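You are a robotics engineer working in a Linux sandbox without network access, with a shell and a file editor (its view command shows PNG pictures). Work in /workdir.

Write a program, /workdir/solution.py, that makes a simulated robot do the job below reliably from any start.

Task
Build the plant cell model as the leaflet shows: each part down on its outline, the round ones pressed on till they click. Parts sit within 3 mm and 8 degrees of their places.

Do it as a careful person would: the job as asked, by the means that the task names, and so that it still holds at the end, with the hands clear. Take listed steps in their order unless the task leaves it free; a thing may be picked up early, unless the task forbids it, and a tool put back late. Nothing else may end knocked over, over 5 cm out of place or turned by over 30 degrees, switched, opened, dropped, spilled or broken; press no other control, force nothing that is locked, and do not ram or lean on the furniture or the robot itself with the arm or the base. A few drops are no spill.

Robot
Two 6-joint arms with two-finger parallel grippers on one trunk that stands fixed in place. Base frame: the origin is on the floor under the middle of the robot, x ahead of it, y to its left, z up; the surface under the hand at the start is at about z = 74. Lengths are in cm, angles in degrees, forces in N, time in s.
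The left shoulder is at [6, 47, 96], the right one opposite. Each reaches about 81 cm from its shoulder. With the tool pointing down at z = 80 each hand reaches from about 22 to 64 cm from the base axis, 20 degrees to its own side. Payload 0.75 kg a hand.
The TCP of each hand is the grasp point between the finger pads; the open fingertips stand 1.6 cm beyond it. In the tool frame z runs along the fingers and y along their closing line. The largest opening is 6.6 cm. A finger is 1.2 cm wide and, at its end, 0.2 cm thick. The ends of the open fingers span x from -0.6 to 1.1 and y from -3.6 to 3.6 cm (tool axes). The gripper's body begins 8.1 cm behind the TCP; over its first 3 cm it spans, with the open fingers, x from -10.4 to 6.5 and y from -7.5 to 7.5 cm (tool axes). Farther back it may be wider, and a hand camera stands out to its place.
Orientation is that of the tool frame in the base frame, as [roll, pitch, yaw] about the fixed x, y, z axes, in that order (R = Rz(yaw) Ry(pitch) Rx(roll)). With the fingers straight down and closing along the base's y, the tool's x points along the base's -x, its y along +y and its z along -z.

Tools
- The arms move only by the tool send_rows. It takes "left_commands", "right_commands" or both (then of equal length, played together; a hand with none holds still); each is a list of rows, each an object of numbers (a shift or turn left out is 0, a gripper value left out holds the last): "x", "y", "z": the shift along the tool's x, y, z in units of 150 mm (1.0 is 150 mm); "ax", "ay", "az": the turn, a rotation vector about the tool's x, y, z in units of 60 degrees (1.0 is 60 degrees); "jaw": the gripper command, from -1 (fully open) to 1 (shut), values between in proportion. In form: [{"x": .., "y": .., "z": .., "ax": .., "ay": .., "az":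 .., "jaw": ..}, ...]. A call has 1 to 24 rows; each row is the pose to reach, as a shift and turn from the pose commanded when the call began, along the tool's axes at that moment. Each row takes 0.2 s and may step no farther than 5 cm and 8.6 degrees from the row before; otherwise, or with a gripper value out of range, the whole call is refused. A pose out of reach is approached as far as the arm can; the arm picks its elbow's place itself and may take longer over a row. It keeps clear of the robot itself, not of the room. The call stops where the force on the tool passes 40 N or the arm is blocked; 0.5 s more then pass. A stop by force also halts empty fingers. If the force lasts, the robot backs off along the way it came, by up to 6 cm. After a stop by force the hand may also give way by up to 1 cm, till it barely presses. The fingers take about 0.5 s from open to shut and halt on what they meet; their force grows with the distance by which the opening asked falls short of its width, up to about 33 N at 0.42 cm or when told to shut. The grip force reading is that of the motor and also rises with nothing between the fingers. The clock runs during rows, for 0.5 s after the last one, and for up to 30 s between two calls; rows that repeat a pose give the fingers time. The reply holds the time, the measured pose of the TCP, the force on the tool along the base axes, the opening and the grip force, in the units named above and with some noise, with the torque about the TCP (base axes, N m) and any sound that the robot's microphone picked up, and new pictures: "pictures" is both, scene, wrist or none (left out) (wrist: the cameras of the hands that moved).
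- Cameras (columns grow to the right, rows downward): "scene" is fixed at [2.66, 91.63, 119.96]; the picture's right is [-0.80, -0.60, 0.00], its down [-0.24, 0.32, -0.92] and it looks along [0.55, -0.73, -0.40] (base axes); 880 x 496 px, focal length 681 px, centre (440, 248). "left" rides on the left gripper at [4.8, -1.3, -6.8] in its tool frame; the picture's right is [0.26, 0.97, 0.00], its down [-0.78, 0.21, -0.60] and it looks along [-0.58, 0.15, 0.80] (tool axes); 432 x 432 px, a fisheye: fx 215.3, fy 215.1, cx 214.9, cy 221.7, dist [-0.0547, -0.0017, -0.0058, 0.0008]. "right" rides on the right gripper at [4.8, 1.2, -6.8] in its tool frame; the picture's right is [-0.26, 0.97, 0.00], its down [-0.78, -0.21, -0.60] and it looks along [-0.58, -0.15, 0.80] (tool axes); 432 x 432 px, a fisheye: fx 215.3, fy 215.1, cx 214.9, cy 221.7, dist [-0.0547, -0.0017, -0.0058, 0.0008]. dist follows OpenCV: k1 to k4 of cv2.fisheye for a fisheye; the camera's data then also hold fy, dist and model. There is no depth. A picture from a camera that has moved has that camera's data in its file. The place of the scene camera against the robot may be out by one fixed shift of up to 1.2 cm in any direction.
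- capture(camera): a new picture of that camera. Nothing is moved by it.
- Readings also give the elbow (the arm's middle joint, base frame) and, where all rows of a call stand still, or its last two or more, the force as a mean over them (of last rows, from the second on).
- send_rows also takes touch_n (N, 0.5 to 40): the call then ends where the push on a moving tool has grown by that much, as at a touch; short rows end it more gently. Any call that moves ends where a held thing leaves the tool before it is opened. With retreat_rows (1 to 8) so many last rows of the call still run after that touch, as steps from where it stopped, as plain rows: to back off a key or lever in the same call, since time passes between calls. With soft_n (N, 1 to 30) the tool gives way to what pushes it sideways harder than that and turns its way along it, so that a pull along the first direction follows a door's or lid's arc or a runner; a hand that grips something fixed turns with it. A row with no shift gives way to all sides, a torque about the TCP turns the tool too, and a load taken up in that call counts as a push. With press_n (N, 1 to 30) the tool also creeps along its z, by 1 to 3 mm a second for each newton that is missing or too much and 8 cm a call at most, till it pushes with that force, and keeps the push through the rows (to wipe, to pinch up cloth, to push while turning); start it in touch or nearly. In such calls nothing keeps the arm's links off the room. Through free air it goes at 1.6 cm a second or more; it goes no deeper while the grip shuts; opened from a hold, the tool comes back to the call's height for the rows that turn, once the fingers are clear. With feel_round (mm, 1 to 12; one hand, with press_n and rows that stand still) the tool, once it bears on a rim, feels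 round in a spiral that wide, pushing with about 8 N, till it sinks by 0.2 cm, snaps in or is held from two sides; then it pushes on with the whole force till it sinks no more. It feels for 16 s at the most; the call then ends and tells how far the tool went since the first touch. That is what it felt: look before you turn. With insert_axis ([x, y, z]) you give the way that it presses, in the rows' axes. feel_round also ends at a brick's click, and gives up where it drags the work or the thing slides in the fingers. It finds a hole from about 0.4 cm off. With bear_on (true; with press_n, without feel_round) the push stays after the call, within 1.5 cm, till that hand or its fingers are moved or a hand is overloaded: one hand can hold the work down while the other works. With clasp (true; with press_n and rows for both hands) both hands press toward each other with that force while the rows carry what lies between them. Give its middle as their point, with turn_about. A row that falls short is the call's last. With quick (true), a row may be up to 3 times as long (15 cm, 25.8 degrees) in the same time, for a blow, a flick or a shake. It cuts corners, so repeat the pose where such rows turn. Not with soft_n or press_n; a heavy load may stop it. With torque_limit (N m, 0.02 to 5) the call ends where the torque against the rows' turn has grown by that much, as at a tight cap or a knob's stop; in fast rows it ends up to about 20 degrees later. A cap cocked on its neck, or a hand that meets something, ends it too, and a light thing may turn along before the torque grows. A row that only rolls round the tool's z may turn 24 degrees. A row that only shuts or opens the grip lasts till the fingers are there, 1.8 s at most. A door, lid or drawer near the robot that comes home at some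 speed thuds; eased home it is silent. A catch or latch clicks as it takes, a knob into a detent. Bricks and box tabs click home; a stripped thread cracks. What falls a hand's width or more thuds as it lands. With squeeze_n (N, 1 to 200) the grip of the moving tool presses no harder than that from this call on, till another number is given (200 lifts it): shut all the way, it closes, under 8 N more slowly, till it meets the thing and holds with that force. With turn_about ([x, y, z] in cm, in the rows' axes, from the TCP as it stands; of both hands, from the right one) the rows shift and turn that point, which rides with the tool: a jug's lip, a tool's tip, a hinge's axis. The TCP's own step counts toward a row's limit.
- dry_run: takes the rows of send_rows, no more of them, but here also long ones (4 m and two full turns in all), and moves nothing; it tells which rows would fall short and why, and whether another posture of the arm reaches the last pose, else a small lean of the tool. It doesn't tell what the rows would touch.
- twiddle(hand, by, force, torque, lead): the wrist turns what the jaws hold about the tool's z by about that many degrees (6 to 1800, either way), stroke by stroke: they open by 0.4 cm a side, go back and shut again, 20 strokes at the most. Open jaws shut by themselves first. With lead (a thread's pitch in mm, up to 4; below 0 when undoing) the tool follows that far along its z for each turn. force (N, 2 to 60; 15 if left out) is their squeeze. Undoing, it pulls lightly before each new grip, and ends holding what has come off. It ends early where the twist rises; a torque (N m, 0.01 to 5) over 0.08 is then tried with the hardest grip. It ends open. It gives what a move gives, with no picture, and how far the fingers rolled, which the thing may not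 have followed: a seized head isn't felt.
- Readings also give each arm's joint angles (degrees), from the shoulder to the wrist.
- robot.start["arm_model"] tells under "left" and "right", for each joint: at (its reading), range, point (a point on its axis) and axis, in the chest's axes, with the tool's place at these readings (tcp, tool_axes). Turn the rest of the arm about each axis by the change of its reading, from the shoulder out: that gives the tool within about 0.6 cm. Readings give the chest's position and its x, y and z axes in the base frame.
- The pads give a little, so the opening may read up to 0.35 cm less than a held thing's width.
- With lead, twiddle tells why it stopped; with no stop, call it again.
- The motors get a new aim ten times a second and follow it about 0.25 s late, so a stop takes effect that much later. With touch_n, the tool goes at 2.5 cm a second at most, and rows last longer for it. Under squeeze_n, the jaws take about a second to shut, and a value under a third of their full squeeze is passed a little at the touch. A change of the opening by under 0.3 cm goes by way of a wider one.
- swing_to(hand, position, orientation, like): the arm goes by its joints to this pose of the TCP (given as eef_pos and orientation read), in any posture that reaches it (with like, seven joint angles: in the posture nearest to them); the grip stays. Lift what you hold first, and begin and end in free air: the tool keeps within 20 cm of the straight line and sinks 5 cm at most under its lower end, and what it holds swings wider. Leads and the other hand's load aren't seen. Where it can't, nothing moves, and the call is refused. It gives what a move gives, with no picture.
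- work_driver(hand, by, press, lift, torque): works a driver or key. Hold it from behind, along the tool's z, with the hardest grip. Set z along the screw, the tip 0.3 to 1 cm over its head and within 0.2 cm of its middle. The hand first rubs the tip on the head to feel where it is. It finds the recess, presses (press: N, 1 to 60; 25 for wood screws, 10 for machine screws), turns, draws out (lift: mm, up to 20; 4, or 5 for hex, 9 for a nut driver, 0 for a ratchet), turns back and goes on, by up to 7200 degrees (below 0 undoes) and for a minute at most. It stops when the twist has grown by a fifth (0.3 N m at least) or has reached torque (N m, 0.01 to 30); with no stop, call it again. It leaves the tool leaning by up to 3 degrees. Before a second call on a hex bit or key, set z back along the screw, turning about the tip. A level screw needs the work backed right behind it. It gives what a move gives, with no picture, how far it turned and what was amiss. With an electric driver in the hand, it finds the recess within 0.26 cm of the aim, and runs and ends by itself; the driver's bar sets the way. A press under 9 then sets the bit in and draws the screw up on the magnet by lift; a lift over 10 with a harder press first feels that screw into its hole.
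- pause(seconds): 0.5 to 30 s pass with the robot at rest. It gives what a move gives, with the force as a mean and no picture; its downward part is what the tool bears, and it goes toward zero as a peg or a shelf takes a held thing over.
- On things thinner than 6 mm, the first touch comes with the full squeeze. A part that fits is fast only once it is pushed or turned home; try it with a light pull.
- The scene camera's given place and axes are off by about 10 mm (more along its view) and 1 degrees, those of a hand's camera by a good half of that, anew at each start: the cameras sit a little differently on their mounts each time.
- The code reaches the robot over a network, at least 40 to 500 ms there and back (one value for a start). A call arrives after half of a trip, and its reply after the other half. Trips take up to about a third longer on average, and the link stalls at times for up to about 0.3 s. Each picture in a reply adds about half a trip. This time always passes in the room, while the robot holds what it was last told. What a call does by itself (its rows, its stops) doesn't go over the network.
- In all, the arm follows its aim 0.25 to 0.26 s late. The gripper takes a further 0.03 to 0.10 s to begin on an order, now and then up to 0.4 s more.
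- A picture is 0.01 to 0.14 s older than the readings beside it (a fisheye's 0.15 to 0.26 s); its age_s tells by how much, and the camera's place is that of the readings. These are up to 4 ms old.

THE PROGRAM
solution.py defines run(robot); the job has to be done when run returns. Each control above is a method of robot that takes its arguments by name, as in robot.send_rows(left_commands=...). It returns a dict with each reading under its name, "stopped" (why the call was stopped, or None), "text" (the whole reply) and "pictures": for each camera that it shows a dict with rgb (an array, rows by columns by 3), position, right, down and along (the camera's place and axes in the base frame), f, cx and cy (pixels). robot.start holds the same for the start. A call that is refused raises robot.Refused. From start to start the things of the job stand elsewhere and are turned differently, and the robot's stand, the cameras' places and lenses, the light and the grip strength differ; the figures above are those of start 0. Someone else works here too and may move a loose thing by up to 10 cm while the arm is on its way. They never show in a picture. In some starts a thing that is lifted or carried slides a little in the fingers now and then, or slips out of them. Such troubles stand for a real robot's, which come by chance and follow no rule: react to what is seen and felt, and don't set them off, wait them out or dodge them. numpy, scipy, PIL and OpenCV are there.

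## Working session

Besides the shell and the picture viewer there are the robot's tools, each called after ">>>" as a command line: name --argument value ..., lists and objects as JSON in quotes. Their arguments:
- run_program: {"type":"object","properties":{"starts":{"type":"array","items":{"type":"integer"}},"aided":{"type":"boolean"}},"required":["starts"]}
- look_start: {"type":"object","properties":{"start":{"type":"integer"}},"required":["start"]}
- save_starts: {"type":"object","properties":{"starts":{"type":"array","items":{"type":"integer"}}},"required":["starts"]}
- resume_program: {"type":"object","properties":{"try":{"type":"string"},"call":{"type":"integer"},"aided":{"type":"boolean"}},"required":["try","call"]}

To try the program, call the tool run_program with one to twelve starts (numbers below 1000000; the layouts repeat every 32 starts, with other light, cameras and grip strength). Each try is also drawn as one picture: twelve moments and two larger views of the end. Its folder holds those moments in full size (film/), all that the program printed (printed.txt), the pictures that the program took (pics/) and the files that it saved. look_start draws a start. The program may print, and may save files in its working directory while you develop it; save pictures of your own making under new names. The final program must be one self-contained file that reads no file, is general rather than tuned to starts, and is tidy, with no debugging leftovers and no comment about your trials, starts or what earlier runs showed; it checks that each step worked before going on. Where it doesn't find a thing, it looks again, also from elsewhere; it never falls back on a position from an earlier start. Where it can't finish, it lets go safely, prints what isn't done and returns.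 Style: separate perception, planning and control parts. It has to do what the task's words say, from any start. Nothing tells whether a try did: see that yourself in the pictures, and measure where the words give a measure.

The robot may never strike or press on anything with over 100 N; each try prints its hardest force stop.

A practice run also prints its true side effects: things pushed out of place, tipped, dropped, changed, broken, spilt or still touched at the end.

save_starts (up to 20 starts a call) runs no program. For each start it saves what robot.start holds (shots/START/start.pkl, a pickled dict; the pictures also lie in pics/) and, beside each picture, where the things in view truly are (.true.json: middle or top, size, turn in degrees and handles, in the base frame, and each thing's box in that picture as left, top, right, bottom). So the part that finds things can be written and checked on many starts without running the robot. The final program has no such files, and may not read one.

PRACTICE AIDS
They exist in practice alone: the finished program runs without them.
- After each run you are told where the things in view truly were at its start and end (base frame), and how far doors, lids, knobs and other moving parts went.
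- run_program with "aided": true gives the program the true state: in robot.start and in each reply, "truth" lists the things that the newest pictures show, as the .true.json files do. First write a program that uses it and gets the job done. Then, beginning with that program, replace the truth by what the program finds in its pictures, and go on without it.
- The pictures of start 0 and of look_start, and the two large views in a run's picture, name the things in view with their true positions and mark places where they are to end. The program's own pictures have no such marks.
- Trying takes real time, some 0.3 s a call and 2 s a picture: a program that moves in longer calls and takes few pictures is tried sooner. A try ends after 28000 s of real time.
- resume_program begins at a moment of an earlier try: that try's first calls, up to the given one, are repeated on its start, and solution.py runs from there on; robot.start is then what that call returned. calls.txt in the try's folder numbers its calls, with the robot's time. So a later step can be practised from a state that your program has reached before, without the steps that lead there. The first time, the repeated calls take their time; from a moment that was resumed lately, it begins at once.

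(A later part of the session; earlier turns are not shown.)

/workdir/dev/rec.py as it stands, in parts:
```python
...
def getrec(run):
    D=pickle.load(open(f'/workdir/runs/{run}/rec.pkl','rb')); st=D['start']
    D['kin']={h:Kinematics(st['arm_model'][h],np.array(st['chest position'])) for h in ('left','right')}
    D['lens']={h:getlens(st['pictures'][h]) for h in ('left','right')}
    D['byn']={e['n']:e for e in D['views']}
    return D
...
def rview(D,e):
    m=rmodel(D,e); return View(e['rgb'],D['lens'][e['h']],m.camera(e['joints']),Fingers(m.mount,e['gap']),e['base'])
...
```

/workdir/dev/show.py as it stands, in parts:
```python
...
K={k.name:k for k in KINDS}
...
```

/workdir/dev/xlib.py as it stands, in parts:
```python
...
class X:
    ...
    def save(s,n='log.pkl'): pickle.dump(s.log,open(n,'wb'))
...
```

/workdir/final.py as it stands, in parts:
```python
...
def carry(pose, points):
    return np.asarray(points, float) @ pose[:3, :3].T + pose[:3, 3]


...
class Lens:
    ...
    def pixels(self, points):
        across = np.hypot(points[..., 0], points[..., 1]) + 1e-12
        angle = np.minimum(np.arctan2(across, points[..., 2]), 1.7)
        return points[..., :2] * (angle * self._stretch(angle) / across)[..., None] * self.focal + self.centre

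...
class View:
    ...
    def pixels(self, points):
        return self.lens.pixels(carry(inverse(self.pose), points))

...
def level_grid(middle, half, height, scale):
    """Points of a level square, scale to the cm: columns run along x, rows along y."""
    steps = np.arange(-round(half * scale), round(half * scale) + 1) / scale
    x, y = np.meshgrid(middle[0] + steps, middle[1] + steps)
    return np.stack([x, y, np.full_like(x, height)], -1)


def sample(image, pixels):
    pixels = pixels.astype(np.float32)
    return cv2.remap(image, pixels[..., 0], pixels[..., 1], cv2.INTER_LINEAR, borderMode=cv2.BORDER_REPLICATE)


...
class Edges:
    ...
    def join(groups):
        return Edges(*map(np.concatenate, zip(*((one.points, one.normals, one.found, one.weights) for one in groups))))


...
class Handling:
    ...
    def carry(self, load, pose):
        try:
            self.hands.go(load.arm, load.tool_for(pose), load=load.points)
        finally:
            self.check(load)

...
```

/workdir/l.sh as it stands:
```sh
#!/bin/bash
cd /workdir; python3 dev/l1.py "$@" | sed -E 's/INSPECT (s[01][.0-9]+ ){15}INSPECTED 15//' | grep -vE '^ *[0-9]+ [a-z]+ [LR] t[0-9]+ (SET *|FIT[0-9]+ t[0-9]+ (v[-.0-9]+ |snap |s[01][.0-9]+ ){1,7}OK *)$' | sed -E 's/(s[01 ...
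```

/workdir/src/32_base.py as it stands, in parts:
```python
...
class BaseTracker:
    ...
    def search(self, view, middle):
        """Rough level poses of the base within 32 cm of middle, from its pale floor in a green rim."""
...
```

>>> run_program --starts '[48,49,50,51,52,53,80,81,82,83,84,85]' --aided true

```text
start 48: the program ran to its end; ended at 1027 s after 605 calls; force stops 0; side effects: none; picture: runs/021_start48/film.png
truly, at the start (base frame, cm): cell base middle [44.9, -4.8, 75.3], turned -174.0 degrees; blue vacuole middle [57.0, -41.5, 75.9], turned -5.0 degrees; green chloroplast middle [23.1, -39.3, 74.9], turned 97.0 degrees; green chloroplast middle [70.3, 19.8, 74.9], turned -46.0 degrees; green chloroplast middle [42.8, -22.1, 74.9], turned -76.0 degrees; orange mitochondrion middle [47.5, 14.6, 75.5], turned 49.0 degrees; orange mitochondrion middle [43.9, -32.4, 75.5], turned 173.0 degrees; orange mitochondrion middle [41.7, 28.7, 75.5], turned 123.0 degrees; pink golgi body middle [26.5, -28.1, 74.9], turned -146.0 degrees; teal reticulum middle [70.5, 30.0, 74.9], turned 41.0 degrees; yellow reticulum middle [32.6, 28.0, 74.9], turned -40.0 degrees; purple nucleus middle [55.7, 21.0, 76.0], turned 149.0 degrees; red vesicle middle [41.1, 16.1, 75.5], turned 39.0 degrees; red vesicle middle [63.7, -23.9, 74.9], turned -45.0 degrees; white starch grain middle [35.6, -46.7, 75.0], turned -37.0 degrees; black nucleolus middle [48.2, 24.7, 75.4], turned 158.0 degrees
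truly, at the end (base frame, cm): cell base middle [40.0, -5.1, 75.3], turned -175.0 degrees; blue vacuole middle [36.9, -5.3, 77.3], turned 5.0 degrees; green chloroplast middle [32.9, -12.3, 76.9], turned 170.0 degrees; green chloroplast middle [28.8, -6.1, 76.9], turned -85.0 degrees; green chloroplast middle [44.9, -12.2, 76.9], turned -167.0 degrees; orange mitochondrion middle [50.6, -11.3, 76.9], turned -145.0 degrees; orange mitochondrion middle [38.8, -11.6, 76.9], turned -155.0 degrees; orange mitochondrion middle [32.3, 1.1, 76.9], turned 173.0 degrees; pink golgi body middle [38.6, 1.4, 76.9], turned 15.0 degrees; teal reticulum middle [48.5, -0.7, 76.9], turned -3.0 degrees; yellow reticulum middle [45.9, 3.2, 76.9], turned -175.0 degrees; purple nucleus middle [48.7, -6.1, 77.5], turned -160.0 degrees; red vesicle middle [28.6, -0.6, 76.9], turned 119.0 degrees; red vesicle middle [43.0, -0.6, 76.9], turned -95.0 degrees; white starch grain middle [43.9, -8.3, 77.0], turned 48.0 degrees; black nucleolus middle [48.7, -6.1, 79.1], turned -135.0 degrees

start 49: the program ran to its end; ended at 883 s after 537 calls; force stops 0; side effects: none; picture: runs/021_start49/film.png
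truly, at the start (base frame, cm): cell base middle [52.7, -15.5, 75.3], turned -88.0 degrees; blue vacuole middle [36.3, -51.7, 75.3], turned -94.0 degrees; green chloroplast middle [53.7, -61.9, 74.9], turned 177.0 degrees; green chloroplast middle [27.8, -2.0, 74.9], turned 50.0 degrees; green chloroplast middle [55.0, -53.9, 75.5], turned 23.0 degrees; orange mitochondrion middle [68.8, 14.5, 74.9], turned 65.0 degrees; orange mitochondrion middle [35.1, -34.8, 74.9], turned 73.0 degrees; orange mitochondrion middle [34.9, 7.5, 74.9], turned 70.0 degrees; pink golgi body middle [63.0, -61.9, 74.9], turned -24.0 degrees; teal reticulum middle [52.1, 5.1, 75.5], turned 7.0 degrees; yellow reticulum middle [27.9, 10.6, 74.9], turned -169.0 degrees; purple nucleus middle [49.4, 12.5, 76.0], turned 43.0 degrees; red vesicle middle [34.7, 12.2, 74.9], turned 140.0 degrees; red vesicle middle [43.4, -62.4, 74.9], turned -54.0 degrees; white starch grain middle [43.5, -34.6, 75.0], turned 80.0 degrees; black nucleolus middle [43.6, 20.5, 75.4], turned 5.0 degrees
truly, at the end (base frame, cm): cell base middle [37.2, -15.6, 75.3], turned -88.0 degrees; blue vacuole middle [37.4, -18.8, 77.3], turned 93.0 degrees; green chloroplast middle [44.1, -23.2, 76.9], turned -103.0 degrees; green chloroplast middle [37.6, -26.9, 76.9], turned 2.0 degrees; green chloroplast middle [44.5, -11.2, 76.9], turned 100.0 degrees; orange mitochondrion middle [44.0, -5.4, 76.9], turned 123.0 degrees; orange mitochondrion middle [30.7, -23.1, 76.9], turned 81.0 degrees; orange mitochondrion middle [43.6, -17.2, 76.9], turned -67.0 degrees; pink golgi body middle [30.7, -16.7, 76.9], turned 103.0 degrees; teal reticulum middle [33.3, -7.0, 76.9], turned -97.0 degrees; yellow reticulum middle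 [29.2, -9.3, 76.9], turned -88.0 degrees; purple nucleus middle [38.7, -7.0, 77.5], turned 30.0 degrees; red vesicle middle [32.9, -12.4, 76.9], turned 37.0 degrees; red vesicle middle [32.1, -26.8, 76.9], turned 89.0 degrees; white starch grain middle [40.7, -11.9, 77.0], turned 143.0 degrees; black nucleolus middle [38.7, -7.0, 79.1], turned 22.0 degrees

start 50: the program ran to its end; ended at 870 s after 507 calls; force stops 0; side effects: none; picture: runs/021_start50/film.png
truly, at the start (base frame, cm): cell base middle [51.0, -2.0, 75.3], turned -90.0 degrees; blue vacuole middle [57.0, -36.5, 75.9], turned -5.0 degrees; green chloroplast middle [60.7, -19.6, 74.9], turned 179.0 degrees; green chloroplast middle [70.0, 28.7, 74.9], turned 27.0 degrees; green chloroplast middle [30.5, -21.4, 74.9], turned 60.0 degrees; orange mitochondrion middle [46.9, 34.0, 75.5], turned -134.0 degrees; orange mitochondrion middle [48.8, -31.3, 75.5], turned 57.0 degrees; orange mitochondrion middle [64.8, 15.1, 74.9], turned 1.0 degrees; pink golgi body middle [34.0, -2.3, 74.9], turned -86.0 degrees; teal reticulum middle [32.6, 28.3, 74.9], turned 92.0 degrees; yellow reticulum middle [45.9, 28.3, 75.5], turned 39.0 degrees; purple nucleus middle [43.8, 45.2, 75.4], turned 156.0 degrees; red vesicle middle [58.2, 28.4, 75.5], turned 98.0 degrees; red vesicle middle [34.7, -45.2, 74.9], turned -35.0 degrees; white starch grain middle [58.6, -26.9, 75.6], turned -68.0 degrees; black nucleolus middle [48.6, 20.2, 75.4], turned 69.0 degrees
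truly, at the end (base frame, cm): cell base middle [44.9, -2.7, 75.3], turned -91.0 degrees; blue vacuole middle [44.9, -5.9, 77.3], turned 89.0 degrees; green chloroplast middle [51.2, -10.7, 76.9], turned -106.0 degrees; green chloroplast middle [52.5, 1.3, 76.9], turned -85.0 degrees; green chloroplast middle [44.6, -14.0, 76.9], turned -1.0 degrees; orange mitochondrion middle [52.3, 7.1, 76.9], turned 119.0 degrees; orange mitochondrion middle [37.9, -9.7, 76.9], turned 77.0 degrees; orange mitochondrion middle [51.2, -4.7, 76.9], turned -72.0 degrees; pink golgi body middle [38.3, -3.3, 76.9], turned -81.0 degrees; teal reticulum middle [41.5, 6.1, 76.9], turned 81.0 degrees; yellow reticulum middle [37.4, 4.0, 76.9], turned -91.0 degrees; purple nucleus middle [46.9, 5.8, 77.5], turned 119.0 degrees; red vesicle middle [40.8, 0.8, 76.9], turned 68.0 degrees; red vesicle middle [39.1, -13.6, 76.9], turned 99.0 degrees; white starch grain middle [48.6, 0.8, 77.0], turned -55.0 degrees; black nucleolus middle [46.9, 5.8, 79.1], turned -36.0 degrees

start 51: the program ran to its end; ended at 814 s after 475 calls; force stops 0; side effects: none; picture: runs/021_start51/film.png
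truly, at the start (base frame, cm): cell base middle [52.1, -6.6, 75.3], turned -87.0 degrees; blue vacuole middle [59.9, -39.6, 75.9], turned -46.0 degrees; green chloroplast middle [63.4, -51.1, 74.9], turned -159.0 degrees; green chloroplast middle [71.1, 22.3, 74.9], turned 47.0 degrees; green chloroplast middle [29.0, -38.4, 74.9], turned -62.0 degrees; orange mitochondrion middle [33.0, 17.8, 74.9], turned -147.0 degrees; orange mitochondrion middle [33.8, -31.0, 74.9], turned -24.0 degrees; orange mitochondrion middle [47.5, 35.4, 74.9], turned 0.0 degrees; pink golgi body middle [44.1, -40.9, 75.5], turned -161.0 degrees; teal reticulum middle [73.6, 34.4, 74.9], turned 120.0 degrees; yellow reticulum middle [47.6, 21.7, 75.5], turned 93.0 degrees; purple nucleus middle [60.1, 14.9, 76.0], turned 158.0 degrees; red vesicle middle [41.1, 13.9, 75.5], turned 41.0 degrees; red vesicle middle [55.4, -28.9, 75.5], turned 115.0 degrees; white starch grain middle [36.1, -6.7, 75.0], turned -70.0 degrees; black nucleolus middle [31.6, -9.2, 74.8], turned 12.0 degrees
truly, at the end (base frame, cm): cell base middle [37.4, -6.9, 75.3], turned -88.0 degrees; blue vacuole middle [37.6, -10.0, 77.3], turned -88.0 degrees; green chloroplast middle [44.3, -14.4, 76.9], turned -102.0 degrees; green chloroplast middle [44.7, -2.4, 76.9], turned -80.0 degrees; green chloroplast middle [37.8, -18.1, 76.9], turned 2.0 degrees; orange mitochondrion middle [43.9, -8.5, 76.9], turned -69.0 degrees; orange mitochondrion middle [30.9, -14.3, 76.9], turned 80.0 degrees; orange mitochondrion middle [44.2, 3.4, 76.9], turned 122.0 degrees; pink golgi body middle [30.9, -7.9, 76.9], turned -79.0 degrees; teal reticulum middle [33.5, 1.8, 76.9], turned -96.0 degrees; yellow reticulum middle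 [29.5, -0.6, 76.9], turned 92.0 degrees; purple nucleus middle [38.9, 1.8, 77.5], turned 134.0 degrees; red vesicle middle [33.1, -3.6, 76.9], turned 73.0 degrees; red vesicle middle [32.3, -18.1, 76.9], turned 179.0 degrees; white starch grain middle [40.8, -3.1, 77.0], turned -25.0 degrees; black nucleolus middle [38.9, 1.8, 79.1], turned -78.0 degrees

start 52: the program ran to its end; ended at 865 s after 516 calls; force stops 0; side effects: none; picture: runs/021_start52/film.png
truly, at the start (base frame, cm): cell base middle [52.7, 4.1, 75.3], turned -96.0 degrees; blue vacuole middle [56.1, -27.9, 75.9], turned 158.0 degrees; green chloroplast middle [34.6, -27.3, 74.9], turned 178.0 degrees; green chloroplast middle [32.1, -3.5, 74.9], turned 136.0 degrees; green chloroplast middle [55.2, -18.4, 75.5], turned -124.0 degrees; orange mitochondrion middle [33.5, 18.0, 74.9], turned -31.0 degrees; orange mitochondrion middle [42.9, -26.3, 75.5], turned -80.0 degrees; orange mitochondrion middle [61.5, 34.8, 75.5], turned -91.0 degrees; pink golgi body middle [48.7, -18.0, 75.5], turned 13.0 degrees; teal reticulum middle [23.0, 28.8, 74.9], turned -160.0 degrees; yellow reticulum middle [75.2, 31.0, 74.9], turned -30.0 degrees; purple nucleus middle [59.6, 26.5, 76.0], turned -45.0 degrees; red vesicle middle [28.8, 37.5, 74.9], turned 31.0 degrees; red vesicle middle [63.3, -39.9, 74.9], turned 63.0 degrees; white starch grain middle [31.1, -18.1, 75.0], turned 38.0 degrees; black nucleolus middle [54.3, 33.5, 75.4], turned 58.0 degrees
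truly, at the end (base frame, cm): cell base middle [37.7, 4.5, 75.3], turned -96.0 degrees; blue vacuole middle [37.5, 1.3, 77.3], turned -96.0 degrees; green chloroplast middle [36.6, -6.7, 76.9], turned 174.0 degrees; green chloroplast middle [45.6, 7.9, 76.9], turned 92.0 degrees; green chloroplast middle [43.5, -3.9, 76.9], turned -111.0 degrees; orange mitochondrion middle [45.9, 13.7, 76.9], turned -66.0 degrees; orange mitochondrion middle [30.2, -2.0, 76.9], turned -107.0 degrees; orange mitochondrion middle [43.9, 2.1, 76.9], turned -76.0 degrees; pink golgi body middle [31.1, 4.4, 76.9], turned 94.0 degrees; teal reticulum middle [35.0, 13.6, 76.9], turned 76.0 degrees; yellow reticulum middle [30.7, 11.8, 76.9], turned 84.0 degrees; purple nucleus middle [40.3, 12.9, 77.5], turned -33.0 degrees; red vesicle middle [33.9, 8.3, 76.9], turned -19.0 degrees; red vesicle middle [31.1, -5.9, 76.9], turned 101.0 degrees; white starch grain middle [41.6, 7.7, 77.0], turned -101.0 degrees; black nucleolus middle [40.3, 12.9, 79.1], turned -22.0 degrees

start 53: the program ran to its end; ended at 820 s after 501 calls; force stops 0; side effects: none; picture: runs/021_start53/film.png
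truly, at the start (base frame, cm): cell base middle [52.0, -6.1, 75.3], turned -91.0 degrees; blue vacuole middle [52.5, -40.5, 75.9], turned -108.0 degrees; green chloroplast middle [31.4, -26.8, 74.9], turned 45.0 degrees; green chloroplast middle [36.5, 6.1, 74.9], turned 49.0 degrees; green chloroplast middle [56.1, -27.7, 75.5], turned -180.0 degrees; orange mitochondrion middle [41.6, 29.4, 75.5], turned 39.0 degrees; orange mitochondrion middle [49.6, -31.8, 75.5], turned 94.0 degrees; orange mitochondrion middle [30.4, 25.7, 74.9], turned 100.0 degrees; pink golgi body middle [35.2, -39.2, 74.9], turned -82.0 degrees; teal reticulum middle [37.5, 38.9, 74.9], turned 165.0 degrees; yellow reticulum middle [60.1, 18.3, 75.5], turned 169.0 degrees; purple nucleus middle [33.4, 13.2, 75.4], turned -7.0 degrees; red vesicle middle [51.8, 16.2, 75.5], turned 78.0 degrees; red vesicle middle [30.8, -6.3, 74.9], turned 167.0 degrees; white starch grain middle [35.7, -16.2, 75.0], turned -57.0 degrees; black nucleolus middle [35.4, 1.1, 74.8], turned 163.0 degrees
truly, at the end (base frame, cm): cell base middle [37.5, -6.5, 75.3], turned -91.0 degrees; blue vacuole middle [37.6, -9.7, 77.3], turned -91.0 degrees; green chloroplast middle [45.1, -2.5, 76.9], turned -83.0 degrees; green chloroplast middle [37.3, -17.8, 76.9], turned -1.0 degrees; green chloroplast middle [44.0, -14.5, 76.9], turned -106.0 degrees; orange mitochondrion middle [30.6, -13.6, 76.9], turned -103.0 degrees; orange mitochondrion middle [43.9, -8.5, 76.9], turned 109.0 degrees; orange mitochondrion middle [45.0, 3.3, 76.9], turned 119.0 degrees; pink golgi body middle [31.0, -7.2, 76.9], turned -81.0 degrees; teal reticulum middle [34.1, 2.3, 76.9], turned 80.0 degrees; yellow reticulum middle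 [30.0, 0.2, 76.9], turned 88.0 degrees; purple nucleus middle [39.5, 2.0, 77.5], turned 170.0 degrees; red vesicle middle [33.4, -3.1, 76.9], turned 47.0 degrees; red vesicle middle [31.8, -17.4, 76.9], turned 80.0 degrees; white starch grain middle [41.2, -3.0, 77.0], turned 28.0 degrees; black nucleolus middle [39.5, 2.0, 79.1], turned -3.0 degrees

start 80: the program ran to its end; ended at 933 s after 507 calls; force stops 0; side effects: none; picture: runs/021_start80/film.png
truly, at the start (base frame, cm): cell base middle [44.9, -4.8, 75.3], turned -174.0 degrees; blue vacuole middle [57.0, -41.5, 75.9], turned -5.0 degrees; green chloroplast middle [23.1, -39.3, 74.9], turned 97.0 degrees; green chloroplast middle [70.3, 19.8, 74.9], turned -46.0 degrees; green chloroplast middle [42.8, -22.1, 74.9], turned -76.0 degrees; orange mitochondrion middle [47.5, 14.6, 75.5], turned 49.0 degrees; orange mitochondrion middle [43.9, -32.4, 75.5], turned 173.0 degrees; orange mitochondrion middle [41.7, 28.7, 75.5], turned 123.0 degrees; pink golgi body middle [26.5, -28.1, 74.9], turned -146.0 degrees; teal reticulum middle [70.5, 30.0, 74.9], turned 41.0 degrees; yellow reticulum middle [32.6, 28.0, 74.9], turned -40.0 degrees; purple nucleus middle [55.7, 21.0, 76.0], turned 148.0 degrees; red vesicle middle [41.1, 16.1, 75.5], turned 39.0 degrees; red vesicle middle [63.7, -23.9, 74.9], turned -45.0 degrees; white starch grain middle [35.6, -46.7, 75.0], turned -37.0 degrees; black nucleolus middle [48.2, 24.7, 75.4], turned 158.0 degrees
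truly, at the end (base frame, cm): cell base middle [40.0, -5.4, 75.3], turned -175.0 degrees; blue vacuole middle [36.9, -5.6, 77.3], turned 5.0 degrees; green chloroplast middle [32.8, -12.6, 76.9], turned 169.0 degrees; green chloroplast middle [28.8, -6.4, 76.9], turned -86.0 degrees; green chloroplast middle [44.9, -12.5, 76.9], turned -167.0 degrees; orange mitochondrion middle [50.6, -11.8, 76.9], turned 35.0 degrees; orange mitochondrion middle [38.8, -11.9, 76.9], turned -155.0 degrees; orange mitochondrion middle [32.3, 0.8, 76.9], turned 173.0 degrees; pink golgi body middle [38.7, 1.2, 76.9], turned 15.0 degrees; teal reticulum middle [48.5, -1.1, 76.9], turned -4.0 degrees; yellow reticulum middle [46.0, 2.8, 76.9], turned -175.0 degrees; purple nucleus middle [48.8, -6.5, 77.5], turned -160.0 degrees; red vesicle middle [28.6, -0.8, 76.9], turned -179.0 degrees; red vesicle middle [43.1, -0.9, 76.9], turned -69.0 degrees; white starch grain middle [43.9, -8.7, 77.0], turned 121.0 degrees; black nucleolus middle [48.8, -6.5, 79.1], turned -133.0 degrees

start 81: the program ran to its end; ended at 824 s after 522 calls; force stops 0; side effects: none; picture: runs/021_start81/film.png
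truly, at the start (base frame, cm): cell base middle [52.7, -15.5, 75.3], turned -88.0 degrees; blue vacuole middle [36.3, -51.7, 75.3], turned -94.0 degrees; green chloroplast middle [53.7, -61.9, 74.9], turned 177.0 degrees; green chloroplast middle [27.8, -2.0, 74.9], turned 50.0 degrees; green chloroplast middle [55.0, -53.9, 75.5], turned 23.0 degrees; orange mitochondrion middle [68.8, 14.5, 74.9], turned 65.0 degrees; orange mitochondrion middle [35.1, -34.8, 74.9], turned 73.0 degrees; orange mitochondrion middle [34.9, 7.6, 74.9], turned 70.0 degrees; pink golgi body middle [63.1, -61.9, 74.9], turned -24.0 degrees; teal reticulum middle [52.1, 5.1, 75.5], turned 7.0 degrees; yellow reticulum middle [27.9, 10.6, 74.9], turned -169.0 degrees; purple nucleus middle [49.4, 12.5, 76.0], turned 43.0 degrees; red vesicle middle [34.7, 12.2, 74.9], turned 140.0 degrees; red vesicle middle [43.4, -62.4, 74.9], turned -54.0 degrees; white starch grain middle [43.5, -34.6, 75.0], turned 80.0 degrees; black nucleolus middle [43.6, 20.5, 75.4], turned 5.0 degrees
truly, at the end (base frame, cm): cell base middle [37.3, -15.5, 75.3], turned -88.0 degrees; blue vacuole middle [37.5, -18.7, 77.3], turned 93.0 degrees; green chloroplast middle [44.2, -23.1, 76.9], turned -103.0 degrees; green chloroplast middle [37.7, -26.8, 76.9], turned 2.0 degrees; green chloroplast middle [44.6, -11.0, 76.9], turned 100.0 degrees; orange mitochondrion middle [43.7, -17.1, 76.9], turned -68.0 degrees; orange mitochondrion middle [30.7, -22.9, 76.9], turned 80.0 degrees; orange mitochondrion middle [44.1, -5.3, 76.9], turned 123.0 degrees; pink golgi body middle [30.7, -16.5, 76.9], turned 102.0 degrees; teal reticulum middle [33.3, -6.8, 76.9], turned -96.0 degrees; yellow reticulum middle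 [29.3, -9.2, 76.9], turned -88.0 degrees; purple nucleus middle [38.8, -6.9, 77.5], turned 32.0 degrees; red vesicle middle [32.9, -12.3, 76.9], turned 34.0 degrees; red vesicle middle [32.1, -26.7, 76.9], turned -22.0 degrees; white starch grain middle [40.7, -11.8, 77.0], turned -52.0 degrees; black nucleolus middle [38.8, -6.9, 79.1], turned 66.0 degrees

start 82: the program ran to its end; ended at 838 s after 506 calls; force stops 0; side effects: none; picture: runs/021_start82/film.png
truly, at the start (base frame, cm): cell base middle [51.0, -2.0, 75.3], turned -90.0 degrees; blue vacuole middle [57.0, -36.5, 75.9], turned -5.0 degrees; green chloroplast middle [60.7, -19.6, 74.9], turned 179.0 degrees; green chloroplast middle [70.0, 28.7, 74.9], turned 27.0 degrees; green chloroplast middle [30.5, -21.4, 74.9], turned 60.0 degrees; orange mitochondrion middle [46.9, 34.0, 75.5], turned -134.0 degrees; orange mitochondrion middle [48.8, -31.3, 75.5], turned 57.0 degrees; orange mitochondrion middle [64.8, 15.1, 74.9], turned 1.0 degrees; pink golgi body middle [34.0, -2.3, 74.9], turned -86.0 degrees; teal reticulum middle [32.6, 28.3, 74.9], turned 92.0 degrees; yellow reticulum middle [45.9, 28.3, 75.5], turned 39.0 degrees; purple nucleus middle [43.8, 45.2, 75.4], turned 156.0 degrees; red vesicle middle [58.2, 28.4, 75.5], turned 98.0 degrees; red vesicle middle [34.7, -45.2, 74.9], turned -35.0 degrees; white starch grain middle [58.6, -26.9, 75.6], turned -68.0 degrees; black nucleolus middle [48.6, 20.2, 75.4], turned 69.0 degrees
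truly, at the end (base frame, cm): cell base middle [38.9, -2.6, 75.3], turned -91.0 degrees; blue vacuole middle [38.9, -5.7, 77.3], turned 89.0 degrees; green chloroplast middle [38.8, -13.8, 76.9], turned 179.0 degrees; green chloroplast middle [46.4, 1.6, 76.9], turned -83.0 degrees; green chloroplast middle [45.4, -10.4, 76.9], turned 75.0 degrees; orange mitochondrion middle [46.2, 7.4, 76.9], turned 119.0 degrees; orange mitochondrion middle [32.0, -9.7, 76.9], turned 77.0 degrees; orange mitochondrion middle [45.3, -4.4, 76.9], turned -70.0 degrees; pink golgi body middle [32.3, -3.3, 76.9], turned -81.0 degrees; teal reticulum middle [35.4, 6.2, 76.9], turned 81.0 degrees; yellow reticulum middle [31.3, 4.1, 76.9], turned -91.0 degrees; purple nucleus middle [40.8, 6.0, 77.5], turned 154.0 degrees; red vesicle middle [34.7, 0.9, 76.9], turned -77.0 degrees; red vesicle middle [33.3, -13.5, 76.9], turned -9.0 degrees; white starch grain middle [42.5, 1.0, 77.0], turned -39.0 degrees; black nucleolus middle [40.8, 6.0, 79.1], turned -39.0 degrees

start 83: the program ran to its end; ended at 949 s after 453 calls; force stops 0; side effects: none; picture: runs/021_start83/film.png
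truly, at the start (base frame, cm): cell base middle [52.1, -6.6, 75.3], turned -87.0 degrees; blue vacuole middle [59.9, -39.6, 75.9], turned -46.0 degrees; green chloroplast middle [63.4, -51.1, 74.9], turned -159.0 degrees; green chloroplast middle [71.1, 22.3, 74.9], turned 47.0 degrees; green chloroplast middle [29.0, -38.4, 74.9], turned -62.0 degrees; orange mitochondrion middle [33.0, 17.8, 74.9], turned -147.0 degrees; orange mitochondrion middle [33.8, -31.0, 74.9], turned -24.0 degrees; orange mitochondrion middle [47.5, 35.4, 74.9], turned 0.0 degrees; pink golgi body middle [44.1, -40.9, 75.5], turned -161.0 degrees; teal reticulum middle [73.6, 34.4, 74.9], turned 120.0 degrees; yellow reticulum middle [47.6, 21.7, 75.5], turned 93.0 degrees; purple nucleus middle [60.1, 14.9, 76.0], turned 158.0 degrees; red vesicle middle [41.1, 13.9, 75.5], turned 41.0 degrees; red vesicle middle [55.4, -28.9, 75.5], turned 115.0 degrees; white starch grain middle [36.1, -6.7, 75.0], turned -70.0 degrees; black nucleolus middle [31.6, -9.2, 74.8], turned 12.0 degrees
truly, at the end (base frame, cm): cell base middle [37.4, -6.9, 75.3], turned -88.0 degrees; blue vacuole middle [37.6, -10.1, 77.3], turned -88.0 degrees; green chloroplast middle [44.3, -14.5, 76.9], turned -103.0 degrees; green chloroplast middle [44.8, -2.4, 76.9], turned -80.0 degrees; green chloroplast middle [37.9, -18.2, 76.9], turned 2.0 degrees; orange mitochondrion middle [43.9, -8.5, 76.9], turned -68.0 degrees; orange mitochondrion middle [30.9, -14.3, 76.9], turned 80.0 degrees; orange mitochondrion middle [44.3, 3.3, 76.9], turned 122.0 degrees; pink golgi body middle [30.9, -7.9, 76.9], turned -78.0 degrees; teal reticulum middle [33.6, 1.7, 76.9], turned -96.0 degrees; yellow reticulum middle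 [29.5, -0.6, 76.9], turned 92.0 degrees; purple nucleus middle [38.9, 1.8, 77.5], turned 129.0 degrees; red vesicle middle [33.1, -3.7, 76.9], turned 141.0 degrees; red vesicle middle [32.3, -18.1, 76.9], turned 178.0 degrees; white starch grain middle [40.9, -3.2, 77.0], turned 90.0 degrees; black nucleolus middle [38.9, 1.8, 79.1], turned -4.0 degrees

start 84: the program ran to its end; ended at 1100 s after 575 calls; force stops 0; side effects: none; picture: runs/021_start84/film.png
truly, at the start (base frame, cm): cell base middle [52.7, 4.2, 75.3], turned -96.0 degrees; blue vacuole middle [56.1, -27.9, 75.9], turned 158.0 degrees; green chloroplast middle [34.7, -27.3, 74.9], turned 178.0 degrees; green chloroplast middle [32.1, -3.5, 74.9], turned 136.0 degrees; green chloroplast middle [55.2, -18.4, 75.5], turned -124.0 degrees; orange mitochondrion middle [33.5, 18.0, 74.9], turned -31.0 degrees; orange mitochondrion middle [42.9, -26.3, 75.5], turned -80.0 degrees; orange mitochondrion middle [61.5, 34.8, 75.5], turned -91.0 degrees; pink golgi body middle [48.7, -18.0, 75.5], turned 13.0 degrees; teal reticulum middle [23.0, 28.8, 74.9], turned -160.0 degrees; yellow reticulum middle [75.2, 31.0, 74.9], turned -30.0 degrees; purple nucleus middle [59.6, 26.5, 76.0], turned -45.0 degrees; red vesicle middle [28.8, 37.5, 74.9], turned 31.0 degrees; red vesicle middle [63.3, -39.9, 74.9], turned 63.0 degrees; white starch grain middle [31.1, -18.1, 75.0], turned 38.0 degrees; black nucleolus middle [54.3, 33.5, 75.4], turned 58.0 degrees
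truly, at the end (base frame, cm): cell base middle [37.6, 4.7, 75.3], turned -95.0 degrees; blue vacuole middle [37.3, 1.5, 77.3], turned -95.0 degrees; green chloroplast middle [36.6, -6.6, 76.9], turned 175.0 degrees; green chloroplast middle [45.5, 8.1, 76.9], turned 93.0 degrees; green chloroplast middle [43.4, -3.7, 76.9], turned -110.0 degrees; orange mitochondrion middle [45.8, 13.9, 76.9], turned -66.0 degrees; orange mitochondrion middle [30.2, -1.9, 76.9], turned -107.0 degrees; orange mitochondrion middle [43.9, 2.2, 76.9], turned -75.0 degrees; pink golgi body middle [31.0, 4.5, 76.9], turned 96.0 degrees; teal reticulum middle [34.9, 13.7, 76.9], turned 77.0 degrees; yellow reticulum middle [30.6, 12.0, 76.9], turned 85.0 degrees; purple nucleus middle [40.2, 13.1, 77.5], turned -34.0 degrees; red vesicle middle [33.8, 8.4, 76.9], turned -6.0 degrees; red vesicle middle [31.1, -5.8, 76.9], turned 88.0 degrees; white starch grain middle [41.5, 7.9, 77.0], turned -42.0 degrees; black nucleolus middle [40.2, 13.1, 79.1], turned 113.0 degrees

start 85: the program ran to its end; ended at 961 s after 603 calls; force stops 0; side effects: none; picture: runs/021_start85/film.png
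truly, at the start (base frame, cm): cell base middle [52.0, -6.1, 75.3], turned -91.0 degrees; blue vacuole middle [52.5, -40.5, 75.9], turned -108.0 degrees; green chloroplast middle [31.4, -26.8, 74.9], turned 45.0 degrees; green chloroplast middle [36.5, 6.1, 74.9], turned 49.0 degrees; green chloroplast middle [56.1, -27.7, 75.5], turned -180.0 degrees; orange mitochondrion middle [41.6, 29.4, 75.5], turned 39.0 degrees; orange mitochondrion middle [49.6, -31.8, 75.5], turned 94.0 degrees; orange mitochondrion middle [30.4, 25.8, 74.9], turned 100.0 degrees; pink golgi body middle [35.2, -39.2, 74.9], turned -82.0 degrees; teal reticulum middle [37.5, 38.9, 74.9], turned 165.0 degrees; yellow reticulum middle [60.1, 18.3, 75.5], turned 169.0 degrees; purple nucleus middle [33.4, 13.2, 75.4], turned -7.0 degrees; red vesicle middle [51.8, 16.2, 75.5], turned 78.0 degrees; red vesicle middle [30.8, -6.3, 74.9], turned 167.0 degrees; white starch grain middle [35.7, -16.2, 75.0], turned -57.0 degrees; black nucleolus middle [35.4, 1.1, 74.8], turned 163.0 degrees
truly, at the end (base frame, cm): cell base middle [37.4, -6.5, 75.3], turned -92.0 degrees; blue vacuole middle [37.4, -9.7, 77.3], turned -91.0 degrees; green chloroplast middle [37.2, -17.8, 76.9], turned -2.0 degrees; green chloroplast middle [45.1, -2.6, 76.9], turned -84.0 degrees; green chloroplast middle [43.9, -14.5, 76.9], turned -106.0 degrees; orange mitochondrion middle [30.4, -13.6, 76.9], turned -102.0 degrees; orange mitochondrion middle [43.8, -8.5, 76.9], turned -72.0 degrees; orange mitochondrion middle [44.9, 3.2, 76.9], turned 118.0 degrees; pink golgi body middle [30.9, -7.1, 76.9], turned -82.0 degrees; teal reticulum middle [34.1, 2.3, 76.9], turned 80.0 degrees; yellow reticulum middle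 [29.9, 0.3, 76.9], turned 89.0 degrees; purple nucleus middle [39.5, 2.0, 77.5], turned -174.0 degrees; red vesicle middle [33.3, -3.0, 76.9], turned 55.0 degrees; red vesicle middle [31.7, -17.4, 76.9], turned -147.0 degrees; white starch grain middle [41.1, -3.0, 77.0], turned 108.0 degrees; black nucleolus middle [39.5, 2.0, 79.1], turned -143.0 degrees
```

```bash
cd /workdir; ./l.sh $(ls runs | grep ^021) | sed 's/NB //g'; cd dev; python3 - <<'E'
import pickle,numpy as np,cv2
from PIL import Image
from rec import *
D=getrec('021_start51'); tiles={}
for e in D['views']:
    for n in e['notes']:
        if n[0]=='standing' and e['by'][0]=='_surround' and not K[n[1]].round:
            v=rview(D,e); k=K[n[1]]
            g=level_grid((0,0),k.length*.6,k.height,220/(k.length*1.2))[:220,:220]
            tiles[n[1]]=np.clip(sample(v.rgb,v.pixels(carry(n[3],g))),0,255).astype(np.uint8)[::-1]
Image.fromarray(np.hstack([cv2.resize(t,(220,220)) for t in tiles.values()])).save('/workdir/v/sym.png')
E
```

```text
== 021_start48 pull 5.8 right pulled 
  56 starch R t0 FIT0 t0 [inhand 68 .04,-.01,-.30,-.27,-4.62,-.00] v.80 v.33 snap v.12 OK 
  80 vesicl R t20 FIT1 t20 [inhand 94 -.09,-.16,.11,-7.30,6.01,-.20] SB(94):the cell base or the held part has moved FIT1 t29 v.54 v.50 v.50 F v.38 snap v-.24 OK 
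 319 mitoch R t0 SB(321):the mitochondrion has moved 
 533 nucleo L t25 FIT13 t25 pop snap SB(562):the nucleolus can't be brought over its place FIT13 t25 v.26 snap v-.03 OK 
 605 1026 END placed 15 real 1553 cpu 48 pics 174
== 021_start49 
  50 LOOK pull 16.1 right 
  58 chloro R t0 SET pulled 
 415 nucleu L t20 FIT12 t20 v.40 snap v.06 pop NOTOK 
 537  883 END placed 15 real 1368 cpu 50 pics 168
== 021_start50 pull 13.2 right 
  44 golgi R t0 SB(46):the golgi body wasn't seen where it was 
  46 LOOK pull 7.2 right 
  48 chloro R t25 SET pulled 
 130 LOOK 
 317 chloro L t30 FIT9 t30 v.57 v.57 v.57 v.71 F [inhand 368 .07,-.01,-.01,-.28,3.79,-.41] s0.93 OK 
 415 nucleu L t10 FIT12 t10 v.43 snap v-.03 pop NOTOK 
 435 nucleu L t10 snap FIT12 t10 pop v.39 snap v-.04 OK 
 507  870 END placed 15 real 1280 cpu 45 pics 161
== 021_start51 pull 15.6 right 
  56 nucleo R t0 SET pulled 
 101 vesicl L t20 FIT1 t20 [inhand 116 -.16,-.07,-.12,-5.53,1.52,-.25] SB(116):the cell base or the held part has moved FIT1 t8 [inhand 118 .18,.10,-.05,4.33,-8.04,.10] SB(118):the cell base or the held part has moved FIT1 t17 v.28 snap v-.25 OK 
 210 golgi R t0 FIT5 t0 [inhand 220 .12,-.01,-.50,-.11,-9.23,1.49] SB(220):the cell base or the held part has moved FIT5 t9 v.43 v.36 v.28 s0.96 OK 
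 408 nucleu L t20 FIT12 t20 [inhand 418 .04,-.00,-.85,.59,.66,.11] v.26 snap v-.03 OK 
 475  814 END placed 15 real 1154 cpu 44 pics 150
== 021_start52 pull 16.1 left 
  60 chloro R t0 SET pulled 
  86 starch R t25 FIT0 t25 v.49 v.38 snap v-.09 pop NOTOK 
 123 starch L t0 snap FIT0 t1 pop v.37 snap v.04 OK 
 361 chloro L t20 FIT9 t20 [inhand 372 -.22,-.00,-.06,.11,4.21,.36] v.25 v-.12 s0.91 OK 
 443 nucleu L t10 FIT12 t10 [inhand 456 .07,-.01,-.53,-.04,-1.05,-.05] v.38 snap v-.08 OK 
 481 vacuol R t10 FIT14 t9 [inhand 495 -.00,-.00,-.35,-.06,-.13,-.29] v.25 v-.00 s0.92 OK  
 516  865 END placed 15 real 1290 cpu 46 pics 158
== 021_start53 pull 15.5 right 
  44 starch R t0 SB(46):the starch grain wasn't seen where it was pull 15.5 right 
  96 nucleo L t0 SET !116 the held thing left the tool; the SB(120):the cell base didn't come along pull 15.3 right pulled 
 501  820 END placed 15 real 1191 cpu 44 pics 155
== 021_start80 pull 5.7 right pulled 
  72 vesicl R t20 FIT1 t20 [inhand 88 -.21,-.15,-.15,-7.81,8.17,.11] SB(88):the cell base or the held part has moved FIT1 t31 v.59 v.58 v.52 v.14 v-.11 snap F OK 
 233 mitoch R t15 FIT6 t15 v.52 v.46 v.59 v.61 v.43 v.36 v-.12 s0.96 OK 
 455 nucleo L t30 FIT13 t30 v.51 v.49 v-.00 snap F OK 
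 507  933 END placed 15 real 1306 cpu 44 pics 154
== 021_start81 
  50 LOOK pull 16.2 right 
  58 chloro R t0 SET pulled 
 181 teal L t20 FIT4 t20 v.73 v.79 v.76 v.65 F s0.93 OK 
 522  824 END placed 15 real 1294 cpu 49 pics 166
== 021_start82 pull 13.3 right 
  55 chloro R t15 SET pulled 
 120 vesicl R t0 SB(123):the vesicle wasn't seen where it was 
 290 chloro L t30 SB(302):the grip on the chloroplast didn't hold 
 302 chloro L t30 FIT9 t30 v.46 v.55 v.67 v.52 v.42 v.26 v-.06 s0.94 OK 
 506  837 END placed 15 real 1239 cpu 45 pics 160
== 021_start83 pull 15.6 right 
  44 starch R t0 SB(46):the starch grain wasn't seen where it was pull 15.6 right 
  62 nucleo R t0 SET pulled 
 453  949 END placed 15 real 1300 cpu 43 pics 144
== 021_start84 pull 16.1 left 
  56 chloro R t0 SET pulled 
  82 starch R t25 FIT0 t25 v.13 v-.14 snap F OK 
 218 golgi R t10 FIT5 t10 v.56 v.70 v.39 v.42 v.62 F s0.96 OK 
 575 1100 END placed 15 real 1526 cpu 47 pics 167
== 021_start85 pull 15.5 right 
  95 nucleo L t0 SET pulled 
 145 vesicl L t10 FIT1 t10 v.48 v.44 v-.06 snap F OK 
 348 mitoch L t25 FIT8 t25 v.61 v.48 v.43 v.68 v.81 F SB(416):the mitochondrion can't be brought over its place FIT8 t26 v.54 v.64 v.39 v.30 v-.06 s0.86 OK 
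 603  961 END placed 15 real 1447 cpu 48 pics 181
```

View /workdir/v/sym.png

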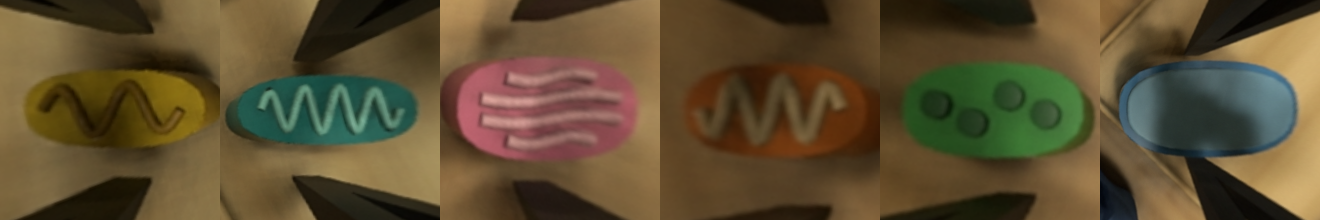

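```bash
cd /workdir/dev; python3 - <<'E'
import pickle,glob,re
for f in sorted(glob.glob('/workdir/runs/021_*/rec.pkl')):
    D=pickle.load(open(f,'rb')); C=D['calls']
    hs=[(i+1,r['heard']) for i,(n,k,r) in enumerate(C) if r.get('heard')]
    print(f.split('/')[-2][4:],hs)
    for i,(n,k,r) in enumerate(C):
        if 'pop' in (r.get('heard') or '') and any('snap' in (C[j][2].get('heard') or '') for j in range(i-3,i)):
            for j in range(i-3,i+2):
                n,k,r=C[j]
                if n=='capture': continue
                s='left' if 'left_commands' in k else 'right'
                print('     ',j+1,len(k.get(s+'_commands',[])),k.get('squeeze_n',''),r[s+'_eef_pos'],r[s+'_finger_gap'],r[s+'_wrist_force'],r.get('heard') or '')
E
grep -h -A0 "NOT OK" ../runs/021_*/log.txt
```

```text
start48 [(78, 'snap'), (124, 'snap'), (145, 'snap'), (531, 'snap'), (553, 'pop'), (558, 'snap'), (576, 'snap')]
start49 [(98, 'snap'), (115, 'snap'), (138, 'snap'), (447, 'snap'), (448, 'pop'), (471, 'snap'), (501, 'snap')]
      446 7  [38.58, -7.14, 78.94] 4.86 [8.6, -14.3, -1.4] 
      447 6  [38.7, -7.25, 78.61] 4.86 [-4.4, 8.5, -2.3] snap
      448 1 200 [38.75, -7.37, 78.68] 5.98 [-3.9, 7.7, -0.6] pop
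      449 6  [38.75, -7.41, 82.56] 5.98 [9.1, -13.4, 0.6] 
start50 [(91, 'snap'), (110, 'snap'), (128, 'snap'), (432, 'snap'), (433, 'pop'), (440, 'snap'), (443, 'pop'), (448, 'snap'), (473, 'snap')]
      431 7  [46.36, 5.99, 79.06] 4.85 [-3.6, 4.2, -1.7] 
      432 6  [46.38, 5.95, 78.6] 4.85 [-0.1, -1.3, 2.9] snap
      433 1 200 [46.48, 5.84, 78.63] 5.91 [5.9, -6.4, -0.3] pop
      434 6  [46.5, 5.74, 82.68] 5.91 [11.2, -12.9, -0.7] 
      440 1 8 [46.99, 5.8, 78.66] 4.88 [-1.1, 0.6, -0.9] snap
      442 1 200 [46.98, 5.8, 78.67] 4.85 [-0.1, 0.9, 0.1] 
      443 7  [46.93, 5.77, 82.02] 4.85 [3.4, -3.3, -0.8] pop
start51 [(99, 'snap'), (127, 'snap'), (149, 'snap'), (422, 'snap'), (439, 'snap')]
start52 [(120, 'snap'), (121, 'pop'), (134, 'snap'), (135, 'pop'), (142, 'snap'), (161, 'snap'), (187, 'snap'), (463, 'snap'), (479, 'snap')]
      118 7  [41.82, 6.94, 78.7] 2.11 [-0.5, -2.0, -1.7] 
      119 5  [41.82, 6.93, 78.58] 2.11 [10.4, 16.6, -0.8] 
      120 6  [41.85, 7.0, 78.11] 2.11 [-10.3, -16.2, -2.4] snap
      121 1 200 [41.84, 7.02, 78.13] 3.21 [0.0, -0.2, 0.7] pop
      122 6  [41.98, 7.24, 82.35] 3.21 [10.6, 16.1, 0.6] 
      132 1 8 [41.54, 7.73, 78.41] 2.12 [-9.6, 11.0, 0.6] 
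      134 1 200 [41.61, 7.66, 78.41] 2.07 [9.2, -8.3, 0.7] snap
      135 15  [41.25, 7.79, 81.37] 2.07 [4.8, -5.1, -0.8] pop
start53 [(159, 'snap'), (181, 'snap'), (198, 'snap'), (434, 'snap'), (468, 'snap')]
start80 [(70, 'snap'), (111, 'snap'), (134, 'snap'), (453, 'snap'), (473, 'snap')]
start81 [(95, 'snap'), (117, 'snap'), (133, 'snap'), (453, 'snap'), (481, 'snap')]
start82 [(100, 'snap'), (118, 'snap'), (144, 'snap'), (435, 'snap'), (455, 'snap')]
start83 [(104, 'snap'), (125, 'snap'), (141, 'snap'), (406, 'snap'), (424, 'snap')]
start84 [(113, 'snap'), (137, 'snap'), (158, 'snap'), (504, 'snap'), (527, 'snap')]
start85 [(143, 'snap'), (165, 'snap'), (200, 'snap'), (551, 'snap'), (574, 'snap')]
 450  732   NOT OK 12 TRUE [38.7, -7.0] z76.1 y29 l0 slot[ 0.06 -0.  ] -63
--
 435  747   NOT OK 12 TRUE [46.9, 5.8] z76.0 y119 l0 slot[0.07 0.05] 30
--
 123  245   NOT OK 0 TRUE [41.6, 7.7] z76.0 y-41 l0 slot[ 0.01 -0.06] 55
```

```bash
cd /workdir/runs; python3 - <<'E'
import glob,re,collections
H=collections.Counter()
for f in sorted(glob.glob('0*/log.txt')):
    if f<'012': continue
    t=open(f).read()
    ev=[(int(l.split()[0]),w) for l in t.split('\n') if '   ! ' in l for w in re.findall(r'\b(snap|pop|thud|click|crack|knock)\w*',l)]
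    for l in t.split('\n'):
        m=re.search(r'   ! \w+ (.*)',l)
        if m and re.search('snap|pop|thud|click',l): H[re.sub(r'.*(sides|there|measured one|pose i|further)\s*','',m[1]).strip()]+=1
    s=sum(w=='snap' for _,w in ev); p=sum(w=='pop' for _,w in ev); done=re.search(r'END placed (\d+)',t)
    if p or (s!=5): print(f[:-8],'placed',done and done[1],'net',s-p,' '.join(f'{n}{w[0]}' for n,w in ev if w in('snap','pop')))
print(H)
E
awk '$1>=533 && $1<=578' 021_start48/log.txt | cut -c1-130
```

```text
012_start6 placed 15 net 5 115s 116p 133s 169s 208s 491s 527s
014_start12 placed 14 net 5 72s 73p 106s 127s 160s 434s 456s
015_start47 placed 8 net 3 152s 177s 196s
016_start64 placed 0 net 0 
016_start65 placed 0 net 0 
016_start67 placed 0 net 0 
016_start68 placed 0 net 0 
016_start69 placed 0 net 0 
016_start71 placed 0 net 0 
017_start45 placed 9 net 3 81s 82p 127s 169s 212s
019_start100 placed 15 net 5 72s 108s 132s 574s 575p 596s 624s
019_start102 placed 13 net 4 78s 94s 141s 717s
019_start109 placed 8 net 3 79s 104s 121s
019_start110 placed 7 net 3 119s 139s 176s
019_start111 placed 13 net 4 74s 96s 122s 532s
019_start128 placed 15 net 5 184s 185p 207s 227s 228p 263s 282s 854s 888s
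021_start48 placed 15 net 5 78s 124s 145s 531s 553p 558s 576s
021_start49 placed 15 net 5 98s 115s 138s 447s 448p 471s 501s
021_start50 placed 15 net 5 91s 110s 128s 432s 433p 440s 443p 448s 473s
021_start52 placed 15 net 5 120s 121p 134s 135p 142s 161s 187s 463s 479s
Counter({'snap': 372, 'pop': 12})
 533  906   OK 12 TRUE [48.8, -6.2] z77.4 y-160 l1 slot[-0.07  0.06] 15
 533  906 TAKE nucleolus left (47.6,25.0,74.62 y0 l0) h-120 t25 skew 0 gap 3.8/0.38 cost 3.4
 537  914     stand _surround [ 0.02  0.04 -0.   -0.07] 1.00 (47.6,25.1,74.79 y-0 l0) TRUE [48.2, 24.7] z74.6 y158 l0
 539  916     stand _close_on [0.01 0.01 0.04 0.3 ] 1.00 (47.7,25.0,74.77 y0 l0) TRUE [48.3, 24.6] z74.6 y158 l0
 540  918   held [0.8  0.   2.11] gap 1.7
 540  918 FIT 13 h-54 t25
 542  924     inhand [ 0.    0.01 -0.01 -0.01  0.    0.  ] 0.98
 542  924     sight [-0.07  0.04  3.13  0.11 -0.3  -0.14] 213 0.86
 546  931     settle [ 0.08 -0.28  0.76]
 547  931     inhand [ 0.   -0.01  0.   -0.02 -0.01  0.01] 0.90
 547  931     sight [-0.28 -0.25  1.77 -0.73  0.2  -0.25] 208 0.87
 551  938     settle [ 0.23 -0.3   0.87]
 552  938     inhand [-0.01 -0.01 -0.01 -0.07  0.03  0.01] 0.93
 552  938     sight [-0.32 -0.44  2.15 -0.98  0.35 -0.11] 213 0.87
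 553  941    ! send_rows  pop
 556  946     settle [ 0.02 -0.09  0.23]
 557  946     inhand [ 0.   -0.   -0.    0.02 -0.03  0.01] 1.00
 557  946     sight [-0.16 -0.17  1.44  0.13  0.05  0.  ] 204 0.87
 558  948    ! send_rows  snap
 561  952     settle [ 0.24 -0.46  1.72]
 562  952     inhand [-0.01 -0.   -0.   -0.03  0.03 -0.01] 0.98
 562  952     sight [-0.37 -0.6   3.08 -1.89  1.2   0.09] 200 0.86
 562  952 SETBACK run the nucleolus can't be brought over its place
 562  952 FIT 13 h-55 t25
 564  955     inhand [-0.   -0.01 -0.    0.01 -0.03  0.01] 0.98
 564  955     sight [-0.16  0.18  2.89  0.09 -0.24 -0.12] 207 0.83
 568  962     settle [-0.27  0.17 -0.48]
 569  962     inhand [-0.    0.   -0.02  0.01  0.   -0.  ] 0.83
 569  962     sight [-0.07  0.18  0.78  0.79 -0.34 -0.31] 200 0.81
 573  969     settle [ 0.03 -0.09  0.19]
 574  969     inhand [ 0.   -0.01  0.01 -0.01  0.    0.01] 0.90
 574  969     sight [-0.08 -0.19  1.27 -0.23 -0.    0.03] 197 0.85
 574  969     hover [-0.01 -0.06 -0.  ]
 575  972     lower 1 [ 0.04 -0.13  0.26] [9.4, -11.9, -0.2]
 576  974    ! send_rows  snap
 576  974     lower 0 [ 0.05 -0.11 -0.03] [9.5, -11.6, 4.5]
 578  977   OK 13 TRUE [48.9, -6.2] z79.7 y-136 l0 slot[-0.17  0.07] 39
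 578  977 TAKE vacuole right (57.0,-41.0,74.45 y-4 l0) h-4 t0 skew 0 gap 6.6/0.8 cost 0.0
```

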